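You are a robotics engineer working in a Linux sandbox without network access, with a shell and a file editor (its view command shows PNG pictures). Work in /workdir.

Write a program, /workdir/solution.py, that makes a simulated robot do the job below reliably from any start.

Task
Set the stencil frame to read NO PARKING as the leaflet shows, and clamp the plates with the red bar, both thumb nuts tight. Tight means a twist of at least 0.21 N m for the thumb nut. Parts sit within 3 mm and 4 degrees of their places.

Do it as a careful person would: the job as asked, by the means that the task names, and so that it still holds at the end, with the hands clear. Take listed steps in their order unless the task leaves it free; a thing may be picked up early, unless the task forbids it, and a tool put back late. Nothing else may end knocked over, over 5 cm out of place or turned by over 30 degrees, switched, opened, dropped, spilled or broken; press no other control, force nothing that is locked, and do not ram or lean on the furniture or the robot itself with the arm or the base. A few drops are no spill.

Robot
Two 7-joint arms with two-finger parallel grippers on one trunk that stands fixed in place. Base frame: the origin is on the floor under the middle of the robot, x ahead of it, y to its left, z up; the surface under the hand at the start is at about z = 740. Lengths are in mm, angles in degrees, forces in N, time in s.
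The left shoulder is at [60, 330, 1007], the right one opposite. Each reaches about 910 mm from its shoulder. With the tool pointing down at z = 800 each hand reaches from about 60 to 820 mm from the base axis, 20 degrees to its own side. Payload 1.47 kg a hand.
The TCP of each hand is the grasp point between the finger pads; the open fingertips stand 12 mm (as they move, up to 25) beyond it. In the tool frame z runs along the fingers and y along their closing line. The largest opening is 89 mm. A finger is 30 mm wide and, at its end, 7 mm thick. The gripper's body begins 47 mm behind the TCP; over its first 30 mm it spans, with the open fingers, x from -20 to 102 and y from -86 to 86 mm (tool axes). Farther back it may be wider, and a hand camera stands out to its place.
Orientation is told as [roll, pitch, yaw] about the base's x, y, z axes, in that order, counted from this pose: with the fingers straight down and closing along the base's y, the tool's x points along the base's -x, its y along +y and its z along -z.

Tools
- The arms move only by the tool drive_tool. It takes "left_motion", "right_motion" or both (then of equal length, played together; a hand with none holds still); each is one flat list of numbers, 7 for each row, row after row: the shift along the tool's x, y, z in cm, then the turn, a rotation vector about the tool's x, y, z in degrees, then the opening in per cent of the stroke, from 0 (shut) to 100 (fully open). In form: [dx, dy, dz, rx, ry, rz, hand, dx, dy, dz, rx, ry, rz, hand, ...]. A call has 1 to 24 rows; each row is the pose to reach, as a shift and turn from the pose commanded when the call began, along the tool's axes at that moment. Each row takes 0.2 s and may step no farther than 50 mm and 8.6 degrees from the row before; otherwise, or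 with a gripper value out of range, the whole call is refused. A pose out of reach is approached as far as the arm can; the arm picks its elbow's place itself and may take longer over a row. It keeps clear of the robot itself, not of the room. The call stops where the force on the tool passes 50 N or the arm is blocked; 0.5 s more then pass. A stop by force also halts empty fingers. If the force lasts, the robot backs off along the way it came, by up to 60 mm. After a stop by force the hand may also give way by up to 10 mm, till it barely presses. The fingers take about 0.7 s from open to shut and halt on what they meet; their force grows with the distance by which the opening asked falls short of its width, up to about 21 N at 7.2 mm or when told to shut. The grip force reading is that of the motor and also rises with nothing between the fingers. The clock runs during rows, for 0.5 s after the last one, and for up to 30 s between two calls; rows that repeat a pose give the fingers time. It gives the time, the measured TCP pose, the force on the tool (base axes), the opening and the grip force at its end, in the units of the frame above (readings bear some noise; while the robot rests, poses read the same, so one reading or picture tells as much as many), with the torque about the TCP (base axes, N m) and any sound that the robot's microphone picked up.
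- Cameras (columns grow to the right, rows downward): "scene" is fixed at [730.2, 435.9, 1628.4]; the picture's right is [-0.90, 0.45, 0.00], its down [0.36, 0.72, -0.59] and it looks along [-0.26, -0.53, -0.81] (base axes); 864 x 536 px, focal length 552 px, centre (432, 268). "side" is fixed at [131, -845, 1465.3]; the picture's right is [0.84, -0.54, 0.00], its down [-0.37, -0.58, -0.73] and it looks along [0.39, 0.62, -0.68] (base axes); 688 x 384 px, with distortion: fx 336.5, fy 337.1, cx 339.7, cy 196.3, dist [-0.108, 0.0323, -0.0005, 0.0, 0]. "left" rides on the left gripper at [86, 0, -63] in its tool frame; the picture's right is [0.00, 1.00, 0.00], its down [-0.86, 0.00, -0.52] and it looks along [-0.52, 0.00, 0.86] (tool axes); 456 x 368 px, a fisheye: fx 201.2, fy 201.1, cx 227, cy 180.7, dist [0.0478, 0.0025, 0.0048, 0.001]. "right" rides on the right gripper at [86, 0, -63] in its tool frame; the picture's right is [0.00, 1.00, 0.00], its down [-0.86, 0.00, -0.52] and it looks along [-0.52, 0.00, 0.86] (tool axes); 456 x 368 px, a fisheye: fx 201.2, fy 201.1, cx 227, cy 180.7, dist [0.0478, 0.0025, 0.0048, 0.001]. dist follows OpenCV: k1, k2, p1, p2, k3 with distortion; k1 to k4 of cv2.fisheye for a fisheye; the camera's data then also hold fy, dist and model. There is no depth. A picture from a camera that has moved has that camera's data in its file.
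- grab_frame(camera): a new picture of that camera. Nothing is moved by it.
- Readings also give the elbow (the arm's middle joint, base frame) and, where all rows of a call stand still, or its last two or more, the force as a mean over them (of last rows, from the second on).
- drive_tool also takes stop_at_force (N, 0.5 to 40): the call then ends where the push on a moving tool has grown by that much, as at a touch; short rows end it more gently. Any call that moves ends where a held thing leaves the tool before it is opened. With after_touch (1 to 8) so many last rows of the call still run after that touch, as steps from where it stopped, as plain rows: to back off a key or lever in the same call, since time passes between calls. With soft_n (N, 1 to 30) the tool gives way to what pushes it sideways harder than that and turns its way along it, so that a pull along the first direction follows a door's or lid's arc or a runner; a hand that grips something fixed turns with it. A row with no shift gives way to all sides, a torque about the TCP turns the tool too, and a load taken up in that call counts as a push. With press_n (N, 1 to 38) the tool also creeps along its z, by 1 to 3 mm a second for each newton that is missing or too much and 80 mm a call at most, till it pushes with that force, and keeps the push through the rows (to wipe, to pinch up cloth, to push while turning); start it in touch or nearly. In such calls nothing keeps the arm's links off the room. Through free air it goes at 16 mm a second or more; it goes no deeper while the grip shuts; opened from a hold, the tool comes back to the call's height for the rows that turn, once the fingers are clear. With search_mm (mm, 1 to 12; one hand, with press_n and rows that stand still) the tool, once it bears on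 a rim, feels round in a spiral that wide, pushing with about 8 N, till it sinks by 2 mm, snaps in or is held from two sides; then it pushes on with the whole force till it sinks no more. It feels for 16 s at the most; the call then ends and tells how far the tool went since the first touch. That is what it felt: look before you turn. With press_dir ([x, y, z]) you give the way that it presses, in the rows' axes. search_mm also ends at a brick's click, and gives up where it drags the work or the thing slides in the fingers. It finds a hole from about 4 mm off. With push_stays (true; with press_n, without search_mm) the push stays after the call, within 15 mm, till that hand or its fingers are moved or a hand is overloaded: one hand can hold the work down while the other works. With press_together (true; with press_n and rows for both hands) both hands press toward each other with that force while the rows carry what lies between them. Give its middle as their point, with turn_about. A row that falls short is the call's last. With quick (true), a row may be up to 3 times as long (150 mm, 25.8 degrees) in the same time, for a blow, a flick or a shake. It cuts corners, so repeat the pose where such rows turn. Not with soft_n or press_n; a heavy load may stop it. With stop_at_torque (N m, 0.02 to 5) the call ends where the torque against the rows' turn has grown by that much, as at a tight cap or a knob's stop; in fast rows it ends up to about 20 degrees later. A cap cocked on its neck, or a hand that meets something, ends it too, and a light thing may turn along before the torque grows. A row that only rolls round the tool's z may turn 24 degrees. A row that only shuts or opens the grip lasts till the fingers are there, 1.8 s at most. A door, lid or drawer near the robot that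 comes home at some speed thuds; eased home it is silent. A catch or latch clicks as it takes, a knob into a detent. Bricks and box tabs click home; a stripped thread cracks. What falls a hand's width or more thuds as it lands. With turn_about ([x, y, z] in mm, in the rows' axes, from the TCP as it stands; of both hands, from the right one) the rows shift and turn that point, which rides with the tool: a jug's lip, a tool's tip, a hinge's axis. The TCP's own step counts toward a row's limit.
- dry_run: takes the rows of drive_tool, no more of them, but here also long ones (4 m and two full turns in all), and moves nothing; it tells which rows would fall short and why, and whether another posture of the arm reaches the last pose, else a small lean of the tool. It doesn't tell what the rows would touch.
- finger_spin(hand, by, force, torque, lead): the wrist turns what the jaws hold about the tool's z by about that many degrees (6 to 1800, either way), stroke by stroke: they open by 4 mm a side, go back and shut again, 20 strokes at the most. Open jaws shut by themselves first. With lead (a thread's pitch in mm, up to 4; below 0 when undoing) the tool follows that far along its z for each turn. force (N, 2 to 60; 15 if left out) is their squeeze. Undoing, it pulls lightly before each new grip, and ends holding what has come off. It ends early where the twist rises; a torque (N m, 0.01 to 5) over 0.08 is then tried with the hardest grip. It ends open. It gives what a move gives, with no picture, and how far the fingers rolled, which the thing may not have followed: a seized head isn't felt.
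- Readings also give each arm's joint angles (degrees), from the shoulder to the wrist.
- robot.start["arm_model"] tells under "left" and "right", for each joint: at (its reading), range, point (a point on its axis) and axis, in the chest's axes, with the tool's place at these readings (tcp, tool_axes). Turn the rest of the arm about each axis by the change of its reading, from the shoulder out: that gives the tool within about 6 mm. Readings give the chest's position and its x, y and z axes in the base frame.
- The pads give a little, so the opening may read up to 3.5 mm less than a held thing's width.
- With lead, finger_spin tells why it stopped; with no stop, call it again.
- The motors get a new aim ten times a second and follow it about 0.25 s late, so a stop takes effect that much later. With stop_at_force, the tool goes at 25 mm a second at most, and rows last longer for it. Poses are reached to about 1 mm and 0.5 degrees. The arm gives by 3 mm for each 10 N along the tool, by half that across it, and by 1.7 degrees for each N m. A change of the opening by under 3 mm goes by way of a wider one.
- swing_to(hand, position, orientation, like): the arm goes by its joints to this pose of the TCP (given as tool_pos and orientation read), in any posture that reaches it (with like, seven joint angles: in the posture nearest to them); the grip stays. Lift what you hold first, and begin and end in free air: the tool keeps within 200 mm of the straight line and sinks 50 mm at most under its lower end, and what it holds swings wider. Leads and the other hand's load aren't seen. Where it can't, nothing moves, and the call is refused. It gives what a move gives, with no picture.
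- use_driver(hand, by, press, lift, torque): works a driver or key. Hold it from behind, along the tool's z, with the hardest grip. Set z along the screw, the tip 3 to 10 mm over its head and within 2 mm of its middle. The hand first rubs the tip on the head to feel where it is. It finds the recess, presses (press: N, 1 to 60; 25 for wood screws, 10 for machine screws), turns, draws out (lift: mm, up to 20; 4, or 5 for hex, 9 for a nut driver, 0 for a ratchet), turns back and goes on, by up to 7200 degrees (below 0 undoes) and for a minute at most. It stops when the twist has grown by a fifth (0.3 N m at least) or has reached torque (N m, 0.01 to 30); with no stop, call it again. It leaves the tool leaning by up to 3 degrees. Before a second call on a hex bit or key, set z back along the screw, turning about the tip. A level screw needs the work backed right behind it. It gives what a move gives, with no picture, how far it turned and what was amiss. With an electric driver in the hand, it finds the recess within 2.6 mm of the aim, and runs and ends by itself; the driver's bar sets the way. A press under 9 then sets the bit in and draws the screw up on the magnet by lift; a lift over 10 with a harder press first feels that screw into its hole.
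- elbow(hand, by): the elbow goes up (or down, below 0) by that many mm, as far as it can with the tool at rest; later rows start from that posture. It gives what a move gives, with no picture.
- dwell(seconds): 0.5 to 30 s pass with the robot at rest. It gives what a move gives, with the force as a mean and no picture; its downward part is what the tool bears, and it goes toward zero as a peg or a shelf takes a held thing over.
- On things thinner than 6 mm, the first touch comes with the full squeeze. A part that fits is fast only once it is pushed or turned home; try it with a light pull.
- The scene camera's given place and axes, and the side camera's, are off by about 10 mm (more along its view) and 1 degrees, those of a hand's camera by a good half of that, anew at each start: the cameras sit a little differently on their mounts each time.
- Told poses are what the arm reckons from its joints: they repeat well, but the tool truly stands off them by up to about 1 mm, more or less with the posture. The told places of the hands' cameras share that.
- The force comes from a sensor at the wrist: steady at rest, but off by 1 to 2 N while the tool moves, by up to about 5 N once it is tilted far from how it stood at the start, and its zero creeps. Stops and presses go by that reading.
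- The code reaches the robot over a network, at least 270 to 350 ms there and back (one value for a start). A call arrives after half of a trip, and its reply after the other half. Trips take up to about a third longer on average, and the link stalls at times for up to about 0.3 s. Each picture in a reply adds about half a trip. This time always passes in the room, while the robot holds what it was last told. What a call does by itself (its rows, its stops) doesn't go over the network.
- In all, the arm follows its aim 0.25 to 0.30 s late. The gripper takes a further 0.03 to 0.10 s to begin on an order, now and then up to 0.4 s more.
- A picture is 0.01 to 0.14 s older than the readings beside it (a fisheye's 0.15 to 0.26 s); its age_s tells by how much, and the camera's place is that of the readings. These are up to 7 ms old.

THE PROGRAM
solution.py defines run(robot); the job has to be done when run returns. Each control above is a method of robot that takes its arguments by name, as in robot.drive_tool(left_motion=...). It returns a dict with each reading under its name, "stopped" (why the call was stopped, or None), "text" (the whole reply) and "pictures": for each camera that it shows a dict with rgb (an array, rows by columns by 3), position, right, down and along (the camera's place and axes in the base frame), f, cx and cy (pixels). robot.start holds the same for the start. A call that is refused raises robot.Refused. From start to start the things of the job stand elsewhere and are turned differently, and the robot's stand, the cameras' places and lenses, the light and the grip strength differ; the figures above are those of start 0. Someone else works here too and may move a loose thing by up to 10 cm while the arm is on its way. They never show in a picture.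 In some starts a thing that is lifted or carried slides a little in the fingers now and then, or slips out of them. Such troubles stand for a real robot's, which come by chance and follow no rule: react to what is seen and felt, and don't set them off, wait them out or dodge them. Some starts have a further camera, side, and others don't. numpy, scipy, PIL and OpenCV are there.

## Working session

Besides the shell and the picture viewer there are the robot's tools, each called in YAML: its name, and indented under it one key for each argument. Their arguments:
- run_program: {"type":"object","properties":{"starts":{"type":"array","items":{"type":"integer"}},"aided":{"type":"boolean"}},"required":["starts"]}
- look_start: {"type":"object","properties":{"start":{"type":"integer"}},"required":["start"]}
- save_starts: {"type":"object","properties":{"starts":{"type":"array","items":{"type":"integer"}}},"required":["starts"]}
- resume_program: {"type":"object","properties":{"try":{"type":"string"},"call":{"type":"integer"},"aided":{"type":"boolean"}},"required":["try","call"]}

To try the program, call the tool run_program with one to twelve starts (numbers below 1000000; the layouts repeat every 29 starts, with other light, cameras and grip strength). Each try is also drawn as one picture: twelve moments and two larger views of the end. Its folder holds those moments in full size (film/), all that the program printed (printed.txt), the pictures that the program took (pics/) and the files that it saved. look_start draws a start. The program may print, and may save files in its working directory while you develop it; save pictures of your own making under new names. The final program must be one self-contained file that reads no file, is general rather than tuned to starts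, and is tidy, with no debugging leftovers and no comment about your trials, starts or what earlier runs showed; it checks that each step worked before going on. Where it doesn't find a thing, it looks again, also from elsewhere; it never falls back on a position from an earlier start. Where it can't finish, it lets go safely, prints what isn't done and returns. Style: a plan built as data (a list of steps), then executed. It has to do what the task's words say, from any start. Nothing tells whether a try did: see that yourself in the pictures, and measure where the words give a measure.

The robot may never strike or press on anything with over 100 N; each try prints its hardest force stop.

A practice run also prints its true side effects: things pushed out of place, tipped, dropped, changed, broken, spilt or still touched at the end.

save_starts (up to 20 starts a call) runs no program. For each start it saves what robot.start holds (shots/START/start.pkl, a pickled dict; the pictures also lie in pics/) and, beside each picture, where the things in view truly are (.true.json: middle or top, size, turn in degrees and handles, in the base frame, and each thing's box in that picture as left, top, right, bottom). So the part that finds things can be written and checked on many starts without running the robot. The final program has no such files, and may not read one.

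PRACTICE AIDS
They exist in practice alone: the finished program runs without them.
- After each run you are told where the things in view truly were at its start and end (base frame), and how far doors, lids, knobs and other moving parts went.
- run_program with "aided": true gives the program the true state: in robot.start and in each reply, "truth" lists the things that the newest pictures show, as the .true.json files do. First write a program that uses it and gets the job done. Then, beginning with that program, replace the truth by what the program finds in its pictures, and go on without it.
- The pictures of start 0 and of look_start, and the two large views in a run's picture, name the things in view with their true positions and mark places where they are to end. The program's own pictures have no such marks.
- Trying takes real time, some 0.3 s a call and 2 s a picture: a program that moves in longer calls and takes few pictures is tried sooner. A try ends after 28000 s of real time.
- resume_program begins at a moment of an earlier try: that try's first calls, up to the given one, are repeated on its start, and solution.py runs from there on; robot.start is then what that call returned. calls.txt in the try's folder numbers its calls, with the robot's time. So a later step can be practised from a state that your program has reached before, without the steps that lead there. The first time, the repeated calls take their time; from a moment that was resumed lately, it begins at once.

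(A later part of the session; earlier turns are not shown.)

```bash
cd /workdir && ls . dev src runs v | head -100 && cat src/a_see.py
```

```text
.:
dev
pics
runs
shots
solution.py
src
start0
v

dev:
base.py
cam.py
e1.py
e2.py
m2.py
meas.py
reach.py
t1.py
t2.py
truth.py

runs:
003_start24
004_start0
005_start0

src:
a_see.py

v:
a.png
b.png
m0.png
m1.png
m2.png
m3.png
s0_left.png
s0_right.png
s0_scene.png
s0_side.png
x.npy
"""Set the stencil frame to NO PARKING and clamp the plates with the red bar and its two thumb nuts.

The parts are found by fitting their edges to pictures of the hand cameras, which are first
calibrated on the frame. PLAN, at the end of the file, lists the leaflet's steps; each is carried
out, checked and, if need be, tried again. Lengths are in mm, angles in degrees, poses are 4 x 4.
"""
from dataclasses import dataclass
from itertools import combinations, product

import cv2
import numpy as np
from numpy.linalg import inv, norm
from scipy.ndimage import gaussian_filter1d
from scipy.optimize import least_squares
from scipy.spatial.transform import Rotation


# ---------------------------------------------------------------------------------------- geometry

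def pose(shift=(0, 0, 0), turn=(0, 0, 0)):
    """The pose with this origin and this rotation vector."""
    result = np.eye(4)
    result[:3, :3] = Rotation.from_rotvec(turn, degrees=True).as_matrix()
    result[:3, 3] = shift
    return result


def offset(first, second):
    """Shift and rotation vector that lead from one pose to another, in the first one's axes."""
    step = inv(first) @ second
    return np.r_[step[:3, 3], Rotation.from_matrix(step[:3, :3]).as_rotvec(degrees=True)]


def placed(where, points):
    return np.asarray(points, float) @ where[:3, :3].T + where[:3, 3]


def raised(where, height):
    return pose((0, 0, height)) @ where


def on_table(x, y, yaw):
    return pose((x, y, TABLE), (0, 0, yaw))


def yaw_of(where):
    return np.degrees(np.arctan2(where[1, 0], where[0, 0]))


def tilt_of(where):
    """The angle between a pose's z axis and the plumb line."""
    return np.degrees(np.arccos(min(1.0, abs(where[2, 2]))))


def apart(first, second):
    """The distance between two poses as seen from above."""
    return norm(first[:2, 3] - second[:2, 3])


def unit(vectors):
    return vectors / (norm(vectors, axis=-1, keepdims=True) + 1e-12)


def corners(boxes):
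    return np.array([corner for box in boxes for corner in product(*box)], float)


def rays_hit(eye, points, boxes, length=1.0):
    """Which rays from the eye through the points meet a box, within so many times their length."""
    hit = np.zeros(len(points), bool)
    way = points - eye
    way[np.abs(way) < 1e-9] = 1e-9
    for box in boxes:
        low, high = (np.array(box, float).T - eye)[:, None] / way
        enter, leave = np.minimum(low, high).max(1), np.maximum(low, high).min(1)
        hit |= (enter < leave) & (leave > 0) & (enter < length)
    return hit


# ------------------------------------------------------------------------------------------- parts
# A part's origin is the middle of its underside. On plates and frame, x runs along the text and
# y towards the letters' tops. Boxes are given by their ranges in x, y and z.

TABLE = 740.0
TEXT = "NO PARKING"
POCKET_PITCH = 51.0
POCKET_FLOOR = 4.0
RIM_TOP = 10.5
STUD_X, STUD_Y, STUD_TOP = 271.0, -34.3, 36.0
SHEET = 1.5
TAB_Y = 43.5
BAR_HEIGHT = 16.0
LEAFLET_SLOPE = 62.0

GREY, BRASS, RED, BLUE = range(4)

O_HALF = [(2, 27.5), (5, 27.5), (12, 20.5), (12, -9), (5, -16), (2, -16)]
O_OTHER_HALF = [(-x, y) for x, y in O_HALF]
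STEM = [(-12, -17), (-12, 29)]
BOWL = [(-3, 27.5), (6, 27.5), (12, 21.5), (12, 10), (6, 4), (-3, 4)]
STROKES = {
    " ": [],
    "N": [STEM, [(-10, 28), (10, -16)], [(12, -17), (12, 29)]],
    "O": [O_HALF[1:-1], O_OTHER_HALF[1:-1]],
    "P": [STEM, BOWL],
    "A": [[(-12, -17), (-0.5, 29)], [(5, 15), (12, -17)], [(0, -5), (8, -5)]],
    "R": [STEM, BOWL, [(3, 1), (11.5, -17)]],
    "K": [STEM, [(-3, 8), (10.5, 29)], [(-1, 9), (11.5, -17)]],
    "I": [[(0, -16), (0, 27.5)], [(-6.5, 27.5), (6.5, 27.5)], [(-6.5, -16), (6.5, -16)]],
    "G": [O_OTHER_HALF[1:-1], [(4, 27.5), (6, 27.5), (11, 21.5)], [(6, 3), (12, 3), (12, -9), (5, -16)]],
}


def edge_points(points, tangent, falling, colour, faces=((0, 0, 0), (0, 0, 0))):
    """Rows of: point, tangent, the way in which the colour falls off, two face normals, colour.

    Points with face normals count only while they lie on the part's outline."""
    columns = [points, tangent, falling, *faces, [colour]]
    return np.hstack([np.broadcast_to(c, (len(points), np.shape(c)[-1])) for c in columns]).astype(float)


def line(start, end, spacing, *rest):
    start, end = np.array(start, float), np.array(end, float)
    count = int(norm(end - start) / spacing)
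    share = (np.arange(count) + 1.0) / (count + 1)
    return edge_points(start + share[:, None] * (end - start), unit(end - start), *rest)


def circle(centre, radius, sense, colour, cap=None):
    angle = np.radians(np.arange(0, 360, 11.25))
    out = np.c_[np.cos(angle), np.sin(angle), 0 * angle]
    faces = [(out, (0, 0, cap))] if cap else []
    return edge_points(centre + radius * out, np.cross(out, (0, 0, 1)), sense * out, colour, *faces)


def outline(box, colour):
    """The twelve edges of a box."""
    edges = []
    for (a, b), i, j in product(combinations(range(3), 2), (0, 1), (0, 1)):
        ends = np.array(box, float).T
        ends[:, a], ends[:, b] = box[a][i], box[b][j]
        faces = np.eye(3)[a] * (2 * i - 1), np.eye(3)[b] * (2 * j - 1)
        edges.append(line(*ends, 3.5 + norm(ends[1] - ends[0]) / 100, faces[0] + faces[1], colour, faces))
    return edges


def frame_edges():
    edges = [line((-289, -47.6, RIM_TOP), (289, -47.6, RIM_TOP), 12, (0, 1, 0), GREY)]
    for side in (-1, 1):
        edges.append(line((-289, side * 51.3, RIM_TOP), (289, side * 51.3, RIM_TOP), 12, (0, side, 0), GREY))
        edges.append(line((side * 289, -45, POCKET_FLOOR), (side * 289, 45, POCKET_FLOOR), 3, (side, 0, 0), GREY))
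    for index in range(len(TEXT)):
        window = placed(pocket(index), [(-20.5, -24.2, 0), (20.5, -24.2, 0), (20.5, 36, 0), (-20.5, 36, 0)])
        for start, end in zip(window, np.roll(window, -1, 0)):
            edges.append(line(start, end, 10, np.cross((0, 0, 1), end - start), GREY))
    return edges


def pocket(index):
    """Where the plate for this letter of the text belongs in the frame."""
    return pose(((index - (len(TEXT) - 1) / 2) * POCKET_PITCH, 0, POCKET_FLOOR))


class Shape:
    def __init__(self, boxes, edges, screens=None):
        self.boxes = boxes
        self.edges = np.vstack(edges)
        self.screens = boxes if screens is None else screens  # what may hide its own edges


PLATE_BOXES = [((-23.6, 23.6), (-45.1, 45.1), (0.8, SHEET)), ((-19.5, 19.5), (42, 45), (SHEET, 20))]
BAR_BOX = ((-286, 286), (-9, 9), (0, BAR_HEIGHT))
HANDLES = [(sorted((side * 266, side * 284)), (-8, 40), (POCKET_FLOOR, 23)) for side in (-1, 1)]
STUDS = [((x - 3, x + 3), (STUD_Y - 3, STUD_Y + 3), (POCKET_FLOOR, STUD_TOP)) for x in (-STUD_X, STUD_X)]
DIVIDERS = [((x - 1.2, x + 1.2), (-23, 46), (POCKET_FLOOR, RIM_TOP)) for x in POCKET_PITCH * np.arange(-5, 6)]

PLATE = Shape(PLATE_BOXES, [edge for box in PLATE_BOXES for edge in outline(box, BRASS)])
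FRAME = Shape([((-289, 289), (-53, 53), (0, RIM_TOP))] + HANDLES + STUDS, frame_edges(), HANDLES + STUDS + DIVIDERS)
BAR = Shape([BAR_BOX], outline(BAR_BOX, RED))
NUT = Shape([((-14, 14), (-14, 14), (0, 18))],
            [circle((0, 0, 18), 5.5, -1, BLUE), circle((0, 0, 17.5), 13.3, 1, BLUE, cap=1),
             circle((0, 0, 6.3), 13.3, 1, BLUE, cap=-1)], [])
# The leaflet's origin is the middle of its lower edge; y runs up the sheet and z out of it.
LEAFLET = Shape([((-210, 210), (0, 297), (-3, 0))],
                [line((-210, 0, 0), (210, 0, 0), 15, (0, -1, 0), GREY)]
                + [line((x, 0, 0), (x, 200, 0), 10, (x, 0, 0), GREY) for x in (-210, 210)], [])


# ------------------------------------------------------------------------------------------ seeing

CAMERA_MOUNT = pose((86, 0, -63), (0, -31.1, 0)) @ pose(turn=(0, 0, 90))

# How far a fit may stray from its first guess: along and about the part's x, y and z.
LYING = (20, 20, 0.7, 0.15, 0.15, 20)
ANYHOW = (20, 20, 15, 15, 15, 20)


def fingertip(opening):
    """How far the fingertips stand beyond the TCP."""
    return np.interp(opening, (0, 26, 40, 65, 89), (25, 25, 24, 20, 12.5))


def hand_boxes(opening):
    """What of the hand shows in its own camera, in the tool's axes."""
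    tip, half = fingertip(opening), opening / 2
    boxes = [((-45, 45), (-90, 90), (-150, -45))]
    for side in (-1, 1):
        for inner, outer, width, back in ((-0.5, 9, 16, -1), (-0.5, 17, 17, 16), (-3, 45, 20, 44)):
            across = sorted((side * (half + inner), side * (half + outer)))
            boxes.append(((-width, width), across, (-60, tip - back)))
    return boxes


class View:
    """A picture from a hand's fisheye camera."""

    def __init__(self, picture, arm):
        self.arm = arm
        self.hand = hand_boxes(arm.opening)
        self.focal = np.array([picture["f"], picture["fy"]])
        self.centre = np.array([picture["cx"], picture["cy"]])
        self.lens = np.r_[np.asarray(picture["dist"])[::-1], 1.0]
        axes = Rotation.from_matrix(np.c_[picture["right"], picture["down"], picture["along"]])
        self.tool = pose(picture["position"], axes.as_rotvec(degrees=True)) @ inv(CAMERA_MOUNT)
        self.tool[:3, 3] = arm.pose[:3, 3]

        rgb = np.asarray(picture["rgb"], np.float32)
        patches = cv2.blur(rgb, (5, 5))[::4, ::4].reshape(-1, 3)
        plain = patches[(patches.min(1) > np.maximum(25, 0.6 * patches.max(1))) & (patches.max(1) < 240)]
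        red, green, blue = cv2.split(rgb / np.median(plain / plain[:, 1:2], axis=0))
        self.colours = [np.minimum(np.minimum(red, green), blue), green - blue - 0.2 * (red - green),
                        red - green - 0.5 * (green - blue), blue - red]
        self.colours[BRASS] -= np.maximum(green - red, 0)
        self.light = np.maximum(red, blue) + 25

    @property
    def camera(self):
        return self.tool @ self.arm.mount

    def project(self, points):
        local = placed(inv(self.camera), points)
        aside = norm(local[..., :2], axis=-1, keepdims=True) + 1e-9
        angle = np.arctan2(aside, local[..., 2:])
        return self.centre + self.focal * local[..., :2] / aside * angle * np.polyval(self.lens, angle ** 2)

    def in_picture(self, pixels):
        inside = (pixels > 5) & (pixels < np.array(self.light.shape[::-1]) - 6)
        return inside.all(-1) & (norm((pixels - self.centre) / self.focal, axis=-1) < 1.09)

    def shows(self, points, screens=()):
        """Which points are in the picture and hidden by neither the hand nor a (pose, boxes) pair."""
        shown = self.in_picture(self.project(points))
        for where, boxes in [(self.tool, self.hand), *screens]:
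            back = inv(where)
            shown[shown] = ~rays_hit(placed(back, self.camera[:3, 3]), placed(back, points[shown]), boxes)
        return shown

    def share(self, colour):
        """A picture of how surely each pixel has that colour, from 0 to 1."""
        return np.clip((self.colours[colour] / self.light - 0.08) / 0.14, 0, 1)

    def match_edges(self, shape, where, span, screens):
        """Seek the shape's edges within span mm of where they should be.

        Gives for each point in view: how it moves across its edge as the part moves, how many
        pixels off the edge was found, and whether it was."""
        point, tangent, falling, face_a, face_b, colour = np.hsplit(shape.edges, [3, 6, 9, 12, 15])
        eye = placed(inv(where), self.camera[:3, 3])
        sight = unit(eye - point)
        across = unit(np.cross(tangent, sight))
        across *= np.sign((across * falling).sum(1, keepdims=True))
        turning = (face_a * sight).sum(1) * (face_b * sight).sum(1) < 0
        keep = np.where(face_a.any(1), turning & ~rays_hit(eye, point + 1.5 * across, shape.screens, 2.0),
                        ~rays_hit(eye, point - across, shape.screens))
        keep &= ~rays_hit(eye, point + 0.2 * across, shape.screens)
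        keep &= (sight @ where[2, :3] > 0.4) & self.shows(placed(where, point), screens)
        if not keep.any():
            return np.zeros((0, 6)), np.zeros(0), np.zeros(0, bool)
        point, tangent, across, colour = point[keep], tangent[keep], across[keep], colour[keep, 0]

        pixel = self.project(placed(where, point))
        along = unit(self.project(placed(where, point + 0.1 * tangent)) - pixel)
        normal = along[:, ::-1] * (1, -1)
        scale = 10 * ((self.project(placed(where, point + 0.1 * across)) - pixel) * normal).sum(1, keepdims=True)
        normal, scale = normal * np.sign(scale), np.abs(scale)
        reach = np.maximum(span * scale, 2.0)
        steps = np.arange(-np.ceil(reach.max()) - 2.5, np.ceil(reach.max()) + 2.6, 0.25)
        profile = np.zeros((len(point), len(steps)))
        for which in np.unique(colour):
            rows = colour == which
            for beside in (-1.5, -0.5, 0.5, 1.5):
                grid = (pixel + beside * along)[rows, None] + steps[:, None] * normal[rows, None]
                profile[rows] += sample(self.colours[int(which)], grid) / 4

        slope = -gaussian_filter1d(profile, 2.5, axis=1, order=1)
        peaks = (slope >= np.roll(slope, 1, 1)) & (slope >= np.roll(slope, -1, 1)) & (np.abs(steps) <= reach)
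        rows = np.arange(len(point))
        best = 9 + np.argmax((peaks * slope * (1 - 0.4 * np.abs(steps) / reach))[:, 9:-9], axis=1)
        before, at, after = (slope[rows, best + k] for k in (-1, 0, 1))
        miss = steps[best] + 0.125 * (before - after) / np.minimum(before - 2 * at + after, -1e-6)
        inner, outer = profile[rows, best - 8], profile[rows, best + 8]
        found = peaks[rows, best] & (inner - outer > np.maximum(9, np.where(colour == GREY, 0.12, 0.4) * inner))
        return scale * np.c_[across, np.radians(np.cross(point, across))], miss, found


def sample(image, pixels):
    return cv2.remap(image, pixels.astype(np.float32), None, cv2.INTER_LINEAR, borderMode=cv2.BORDER_REPLICATE)


@dataclass
class Fit:
    pose: np.ndarray
    support: float  # the share of the edge points in view that lie on an edge in the picture


def fit(shape, guess, views, slack, span=6.0, screens=()):
    """Move the shape from the guessed pose till its edges lie on those in the pictures."""
    where, firmness = guess, 1 / np.array(slack, float) ** 2
    for reach in (span, span, span / 2, span / 4, 1.0, 1.0):
        matches = [view.match_edges(shape, where, reach, screens) for view in views]
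        motion, miss, found = (np.concatenate(column) for column in zip(*matches))
        if found.sum() < 12:
            return Fit(guess, 0.0)
        motion, miss, step = motion[found], miss[found], np.zeros(6)
        strayed = offset(guess, where)
        scale = norm(motion[:, :3], axis=1)
        for narrowing in (1, 2, 3, 5, 8):
            tolerance = np.maximum(0.3, scale * reach / narrowing)
            weighted = motion.T * 6 / (1 + ((miss - motion @ step) / tolerance) ** 2) ** 2
            step = np.linalg.solve(weighted @ motion + np.diag(firmness), weighted @ miss - firmness * strayed)
        where = where @ pose(step[:3], step[3:])
    return Fit(where, np.sum(np.abs(miss - motion @ step) < 0.4 + 0.6 * scale) / len(found))


def best_of(fits):
    return max(fits, key=lambda found: found.support, default=Fit(np.eye(4), 0.0))


class TopView:
    """A level grid in front of the robot, on which pictures are laid and searched for patterns."""
    CELL = 3.0

    def __init__(self, height, near=None, radius=0):
        low, high = ((120, -900), (1080, 900)) if near is None else (near[:2, 3] - radius, near[:2, 3] + radius)
        x, y = np.meshgrid(*(np.arange(a, b, self.CELL) for a, b in zip(low, high)))
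        self.points = np.dstack([x, y, np.full_like(x, TABLE + height)])

    def lay(self, views, image_of):
        """The mean of what the views show of each cell; steep, close views count most."""
        total, weights = np.zeros((2, *self.points.shape[:2]), np.float32)
        coarse = self.points[1::3, 1::3]
        for view in views:
            sight = view.camera[:3, 3] - coarse
            weight = view.shows(coarse.reshape(-1, 3)).reshape(coarse.shape[:2]) * unit(sight)[..., 2] ** 6
            weight = cv2.resize(weight, total.shape[::-1], interpolation=cv2.INTER_NEAREST)
            total += weight * sample(image_of(view), view.project(self.points))
            weights += weight
        return total / np.maximum(weights, 1e-9), weights > 0.003

    def search(self, image, pattern, yaws, count, spacing):
        """The poses at which the image is most like the pattern, best first, with their scores.

        The pattern is painted from rectangles (x range, y range, 1 for high or -1 for low)."""
        half = int(max(np.hypot(np.abs(xs).max(), np.abs(ys).max()) for xs, ys, _ in pattern) / self.CELL) + 1
        cells = self.CELL * np.dstack(np.meshgrid(*[np.arange(-half, half + 1)] * 2))
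        score, best_yaw = np.full(image.shape, -1, np.float32), np.zeros(image.shape)
        for yaw in yaws:
            x, y = np.moveaxis(cells @ pose(turn=(0, 0, yaw))[:2, :2], 2, 0)
            paint = np.zeros(x.shape, np.float32)
            for xs, ys, value in pattern:
                paint[(x > xs[0]) & (x < xs[1]) & (y > ys[0]) & (y < ys[1])] = value
            paint /= np.where(paint > 0, np.sum(paint > 0), np.sum(paint < 0))
            match = cv2.filter2D(image.astype(np.float32), -1, paint, borderType=cv2.BORDER_CONSTANT)
            best_yaw[match > score] = yaw
            score = np.maximum(score, match)
        places = []
        while len(places) < count and score.max() > 0.12:
            cell = np.unravel_index(score.argmax(), score.shape)
            places.append(on_table(*self.points[cell][:2], best_yaw[cell]))
            score[norm(self.points - self.points[cell], axis=2) < spacing] = -1
        return places


def find_frame(view, slack, near=None, filled=(), screens=()):
    """The frame: light metal round ten dark windows, with the studs' rail the wider one."""
    top = TopView(POCKET_FLOOR, near, 420)
    grey, shown = top.lay([view], lambda v: np.log(cv2.blur(v.colours[GREY], (2, 2)) + 10))
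    ground = cv2.morphologyEx(cv2.blur(np.where(shown, grey, 9), (3, 3)), cv2.MORPH_OPEN, np.ones((15, 15)))
    pattern = [((-304, 304), (-66, 66), -1), ((-289, 289), (-52, 52), 1)]
    for index in range(len(TEXT)):
        x = pocket(index)[0, 3]
        pattern.append(((x - 23, x + 23), (-45, 45), -1) if index in filled else ((x - 20, x + 20), (-24, 36), -1))
    yaws = np.arange(0, 180, 2) if near is None else yaw_of(near) + np.arange(-20, 21, 2)
    metal = shown * np.clip((grey - ground) / 0.4, 0, 1)
    guesses = [guess for half_turn in ((0, 180) if near is None else (0,))
               for guess in top.search(metal, pattern, yaws + half_turn, 3, 30)]
    return best_of(fit(FRAME, guess, [view], slack, span, screens) for guess in guesses for span in (4, 10))


def find_leaflet(views):
    """The leaflet: a white sheet that rises from the dark table."""
    top = TopView(0)
    grey, shown = top.lay(views, lambda view: view.colours[GREY])
    white = shown * (np.clip(grey / np.percentile(grey[shown], 35) - 1.2, 0, 1) - 0.5)
    pattern = [((-250, 250), (-30, 20), -1), ((-210, 210), (0, 40), 1)]
    guesses = top.search(white, pattern, np.arange(-135, -44, 3), 6, 60)
    return best_of(fit(LEAFLET, guess @ pose((0, 0, 2), (LEAFLET_SLOPE, 0, 0)), views, (20, 20, 20, 2, 5, 5), 15)
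                   for guess in guesses)


def stencil(letter):
    """The letter's cut-out as a picture over LETTER_GRID."""
    fine = np.zeros(8 * np.array(LETTER_GRID.shape[:2]), np.uint8)
    for stroke in STROKES[letter]:
        cv2.polylines(fine, [np.int32((stroke - LETTER_GRID[0, 0, :2]) * 4 + 4)], False, 255, 25)
    return cv2.GaussianBlur(fine, (0, 0), 4)[4::8, 4::8].ravel() / 255


LETTER_GRID = np.dstack(np.meshgrid(np.arange(-19.0, 20, 2), np.arange(-37.0, 38, 2), SHEET))
STENCILS = {letter: stencil(letter) for letter in STROKES}


def read_letter(where, views, screens):
    """The letter cut into the plate at this pose, and by how much it differs from its stencil."""
    points = placed(where, LETTER_GRID).reshape(-1, 3)
    total, weights = np.zeros((2, len(points)))
    for view in views:
        sight = view.camera[:3, 3] - where[:3, 3]
        sharpness = (max(0.0, sight @ where[:3, 2]) * 1e4 / norm(sight) ** 3) ** 2
        weight = sharpness * view.shows(points, [(where, PLATE_BOXES[1:]), *screens])
        if weight.any():
            brass = sample(view.colours[BRASS] / view.light, view.project(points)[None])[0]
            total += weight * np.clip(1.25 - 1.6 * brass / max(0.1, np.percentile(brass[weight > 0], 70)), 0, 1)
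            weights += weight
    shown = weights > 0
    if shown.mean() < 0.6:
        return None, 1.0
    cut = total[shown] / weights[shown]
    differences = {letter: np.mean((cut - cutout[shown]) ** 2) for letter, cutout in STENCILS.items()}
    return min(differences.items(), key=lambda item: item[1])


def fit_loose(shape, guess, views, screens, span=6.0):
    """Fit a part as lying flat or, where that is clearly worse, as lying askew on something."""
    flat = fit(shape, guess, views, LYING, span, screens)
    if flat.support > 0.9:
        return flat
    askew = best_of(fit(shape, start, views, ANYHOW, 1.5 * span, screens) for start in (guess, flat.pose))
    return askew if askew.support > flat.support + 0.1 else flat


def find_plates(views, screens, near=None):
    """All plates in view, as pairs of letter and pose."""
    top = TopView(SHEET, near, 200)
    brass, _ = top.lay(views, lambda view: view.share(BRASS))
    pattern = [((-32, 32), (-54, 54), -1), ((-23.5, 23.5), (-45, 45), 1), ((-15, 15), (-30, 30), 0)]
    plates = []
    for guess in top.search(brass, pattern, range(0, 180, 6), 16, 44):
        close = sorted(views, key=lambda view: apart(view.camera, guess))
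        close = [view for view in close if view.shows(placed(guess, corners(PLATE.boxes)), screens).mean() > 0.5][:3]
        readings = []
        for half_turn in (0, 180) if close else ():
            found = fit_loose(PLATE, guess @ pose(turn=(0, 0, half_turn)), close, screens)
            letter, difference = read_letter(found.pose, close, screens)
            if found.support > 0.6 and difference < 0.06:
                readings.append((found.support - 5 * difference, letter, found.pose))
        if readings:
            plates.append(max(readings, key=lambda reading: reading[0])[1:])
    return plates


def find_bar(views, screens):
    top = TopView(BAR_HEIGHT - 3)
    red, _ = top.lay(views, lambda view: view.share(RED))
    pattern = [((-330, 330), (-25, 25), -1), ((-286, 286), (-11, 11), 1)]
    found = best_of(fit_loose(BAR, guess, views, screens, 12)
                    for guess in top.search(red, pattern, np.arange(0, 180, 1.5), 1, 50))
    return [found.pose] if found.support > 0.5 else []


def find_nuts(views, screens, near=None):
    top = TopView(14, near, 200)
    blue, _ = top.lay(views, lambda view: view.share(BLUE))
    pattern = [((-26, 26), (-26, 26), -1), ((-19, 19), (-19, 19), 0), ((-13, 13), (-13, 13), 1)]
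    fits = [fit_loose(NUT, guess, views, screens) for guess in top.search(blue, pattern, [0], 5, 26)]
    return [found.pose for found in fits if found.support > 0.6]
```

```bash
cd /workdir && cat dev/base.py dev/t1.py dev/t2.py dev/truth.py dev/reach.py
```

```text
import numpy as np, cv2, pickle, time, os
from scipy.spatial.transform import Rotation as Rot
DOWN = np.diag([-1.0, 1.0, -1.0])
def rz(d): return Rot.from_euler('z', d, degrees=True).as_matrix()
def ry(d): return Rot.from_euler('y', d, degrees=True).as_matrix()
def rx(d): return Rot.from_euler('x', d, degrees=True).as_matrix()
def rpy(o): return Rot.from_euler('xyz', o, degrees=True).as_matrix() @ DOWN
class Dev:
    def __init__(s, robot):
        s.r = robot; s.st = dict(robot.start); s.n = 0
        s.cmd = {h: s.pose(h) for h in ('left', 'right')}
        s.op = {h: min(100, s.st[h + '_opening'] / 0.889) for h in ('left', 'right')}
        s.log = []
    def pose(s, h): return np.array(s.st[h + '_tool_pos'], float), rpy(s.st[h + '_orientation'])
    def upd(s, rep):
        s.st.update(rep); return rep
    def show(s, h, tag=''):
        t = s.st
        print(tag, 't', t['clock'], t[h + '_tool_pos'], t[h + '_orientation'], 'F', t[h + '_wrist_force'], 'T', t[h + '_torque'], 'op', t[h + '_opening'], t[h + '_finger_force'], 'q', t[h + '_joint angles'], 'stop', t['stopped'])
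    def go(s, h, p=None, R=None, op=None, step=45, astep=8, hold=0, **kw):
        p0, R0 = s.cmd[h]
        p = p0 if p is None else np.array(p, float); R = R0 if R is None else R
        if op is not None: s.op[h] = op
        rv = Rot.from_matrix(R0.T @ R).as_rotvec(degrees=True)
        n = int(max(1, np.ceil(np.linalg.norm(p - p0) / step), np.ceil(np.linalg.norm(rv) / astep)))
        way = [(p0 + (p - p0) * i / n, R0 @ Rot.from_rotvec(rv * i / n, degrees=True).as_matrix()) for i in range(1, n + 1)]
        way += [way[-1]] * hold
        while way:
            part, way = way[:24], way[24:]
            a, A = s.cmd[h]; rows = []
            for q, Q in part:
                rows += list(A.T @ (q - a) / 10) + list(Rot.from_matrix(A.T @ Q).as_rotvec(degrees=True)) + [s.op[h]]
            rep = s.upd(s.r.drive_tool(**{h + '_motion': [float(v) for v in rows]}, **kw))
            s.cmd[h] = part[-1]
            if rep['stopped'] or 'press_n' in kw or np.linalg.norm(s.pose(h)[0] - part[-1][0]) > 5:
                s.cmd[h] = s.pose(h); break
        return rep
    def pic(s, cam, tag=''):
        rep = s.r.grab_frame(camera=cam)
        s.log.append(dict(tag=tag, cam=cam, pic=rep['pictures'][cam], st={k: v for k, v in s.st.items() if k not in ('pictures',)}, truth=rep.get('truth')))
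        return rep
    def save(s): pickle.dump(s.log, open('log.pkl', 'wb'))
class Kin:
    def __init__(s, start, h):
        m = start['arm_model'][h]
        C = np.array(start['chest axes']).T; c = np.array(start['chest position'])
        s.at = np.array(m['at']); s.rng = np.array(m['range'])
        s.pts = np.array(m['point']) @ C.T + c; s.ax = np.array(m['axis']) @ C.T
        s.ax /= np.linalg.norm(s.ax, axis=1)[:, None]
        s.tcp = C @ m['tcp'] + c; s.R = C @ np.array(m['tool_axes']).T
    def fk(s, q):
        R, t = np.eye(3), np.zeros(3); P, A = [], []
        Rs = Rot.from_rotvec(s.ax * (q - s.at)[:, None], degrees=True).as_matrix()
        for Ri, p, a in zip(Rs, s.pts, s.ax):
            P.append(R @ p + t); A.append(R @ a)
            t = t + R @ (p - Ri @ p); R = R @ Ri
        return R @ s.tcp + t, R @ s.R, np.array(P), np.array(A)
    def ik(s, p, R):
        d = p - s.pts[0]
        q = np.array([np.degrees(np.arctan2(d[1], d[0])) * s.ax[0, 2], 20, 0, 110, 0, 50, 0.])
        _, R0, _, A = s.fk(q)
        q[6] = np.degrees(np.arctan2(np.cross(R0[:, 0], R[:, 0]) @ A[6], R0[:, 0] @ R[:, 0]))
        for i in range(60):
            p0, R0, P, A = s.fk(q)
            e = np.r_[p - p0, 300 * Rot.from_matrix(R @ R0.T).as_rotvec()]
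            if np.linalg.norm(e) < 0.1: return q
            J = np.vstack([np.cross(A, p0 - P).T, 300 * A.T]); J[:, 2] = 0
            dq = np.degrees(J.T @ np.linalg.solve(J @ J.T + 25 * np.eye(6), e))
            q += dq * min(1, 20 / np.abs(dq).max())
        return None
def swing(d, h, p, R):
    k = Kin(d.r.start, h) if 'arm_model' in d.r.start else None
    p = np.array(p, float); q = k.ik(p, R)
    o = Rot.from_matrix(R @ DOWN).as_euler('xyz', degrees=True)
    try:
        rep = d.upd(d.r.swing_to(hand=h, position=p.tolist(), orientation=o.tolist(), like=q.tolist()))
    except d.r.Refused as e:
        print('refused', e); return
    d.cmd[h] = (p, R)
    d.show(h, f'swing {p} {np.round(o)} {np.round(q)}')
    return rep
import sys,pickle,time,glob; sys.path.insert(0,'/workdir/src')
from a_see import *
from truth import truth
from base import rpy
from types import SimpleNamespace as NS
np.set_printoptions(precision=1,suppress=True,linewidth=200)
def mkview(pic,st,h,arm=None):
    a=arm or NS(mount=CAMERA_MOUNT); a.opening=st[h+'_opening']; a.pose=pose(st[h+'_tool_pos']); a.pose[:3,:3]=rpy(st[h+'_orientation'])
    return View(pic,a)
if __name__=='__main__':
    offs=[]
    for s in sorted(int(p.split('/')[-1]) for p in glob.glob('shots/*')):
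        d=pickle.load(open(f'shots/{s}/start.pkl','rb')); T=truth(s); F=[t for t in T if 'frame' in t['name']][0]
        out=f"{s} {F['centre']}"
        for h in ('left','right'):
            p=d['pictures'][h]; v=mkview(p,d,h); t=time.time()
            c=np.eye(4); c[:3,:3]=np.c_[p['right'],p['down'],p['along']]; c[:3,3]=p['position']
            offs.append(offset(v.arm.pose,c@inv(CAMERA_MOUNT)))
            f=find_frame(v,(20,20,10,1.5,1.5,5))
            out+=f" | {f.support:.2f} {offset(on_table(*F['centre'][:2],F['yaw']),f.pose)[[0,1,2,5]]}"
        print(out,f'{time.time()-t:.1f}s')
    np.set_printoptions(precision=3); print(np.mean(offs,0),np.std(offs,0))
from t1 import *
L=pickle.load(open('runs/005_start0/log.pkl','rb'))
offs=[]
for e in L:
    p=e['pic']; v=mkview(p,e['st'],e['cam']); c=np.eye(4); c[:3,:3]=np.c_[p['right'],p['down'],p['along']]; c[:3,3]=p['position']
    offs.append(offset(v.arm.pose,c@inv(CAMERA_MOUNT)))
with np.printoptions(precision=3): print(np.mean(offs,0),np.std(offs,0))
for s in range(29):
    d=pickle.load(open(f'shots/{s}/start.pkl','rb')); T=truth(s); F=[t for t in T if 'frame' in t['name']][0]
    P=lambda t: on_table(*t['centre'][:2],t['yaw'])
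    views=[]; fl=[]
    for h in ('left','right'):
        v=mkview(d['pictures'][h],d,h); f=find_frame(v,(20,20,10,1.5,1.5,5),near=P(F))
        g=find_frame(v,(20,20,10,1.5,1.5,5),near=P(F)@pose(turn=(0,0,180)))
        fl+=[f.support,g.support]
        if apart(f.pose,P(F))<40:
            v.arm.mount=inv(v.tool)@P(F)@inv(f.pose)@v.camera; views.append(v)
    t0=time.time()
    lf=find_leaflet(views); scr=[(lf.pose,LEAFLET.boxes)]
    e=Rotation.from_matrix(lf.pose[:3,:3]).as_euler('xyz',degrees=True)
    tl=[placed(inv(P(t)),lf.pose[:3,3]) for t in T if t['name']=='leaflet']
    pl=find_plates(views,scr); nu=find_nuts(views,scr); ba=find_bar(views,scr)
    out=''
    for t in T:
        if 'plate' in t['name']:
            ch=' ' if 'blank' in t['name'] else t['name'].split()[1].upper()
            m=[(l,p) for l,p in pl if apart(p,P(t))<25]
            if len(m)!=1 or m[0][0]!=ch or abs(offset(P(t),m[0][1])[5])>6: out+=f' [{ch}:{[(l,offset(P(t),p)) for l,p in m]}]'
    print(s,' '.join(f'{a:.2f}' for a in fl),f'leaf {lf.support:.2f}',lf.pose[:3,3]-P(F)[:3,3],e,*tl,len(pl),len(nu),len(ba),out,f'{time.time()-t0:.1f}s')
import json, glob
def truth(s):
    T={}
    for f in glob.glob(f'/workdir/shots/{s}/pics/*.true.json'):
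        for t in json.load(open(f))['things']: T[(t['name'],tuple(t['centre']))]=t
    return list(T.values())
from base import *; from truth import truth
def stretch(h,p,R):
    S=np.array([60,330*h,1007.]); f=p-246.7*R[:,2]-S; a=f@R[:,2]; r=np.linalg.norm(f-a*R[:,2])
    return np.hypot(a,r-76)
for s in range(29):
    T=truth(s); F=[t for t in T if 'frame' in t['name']][0]
    out=[]
    for t in T:
        if 'plate' not in t['name']: continue
        ch=' ' if 'blank' in t['name'] else t['name'].split()[1].upper()
        best=[]
        for tilt in (0,5,10,15,20,25,30):
            b=(1e9,)
            for k in [i for i,c in enumerate('NO PARKING') if c==ch]:
                for h in (1,-1):
                    for sg in (1,-1):
                        G=ry(sg*tilt)@DOWN; g=np.array([0,43.5,14])-G[:,2]*20
                        a=stretch(h,np.array([*t['centre'][:2],740])+rz(t['yaw'])@g,rz(t['yaw'])@G)
                        c=stretch(h,np.array([*F['centre'][:2],744])+rz(F['yaw'])@(g+[(k-4.5)*51,0,0]),rz(F['yaw'])@G)
                        b=min(b,(max(a,c),round(a),round(c)))
            best.append((tilt,*b[1:]))
            if b[0]<635: break
        if len(best)>1: out.append((ch,best[0],best[-1]))
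    print(s,out)
```

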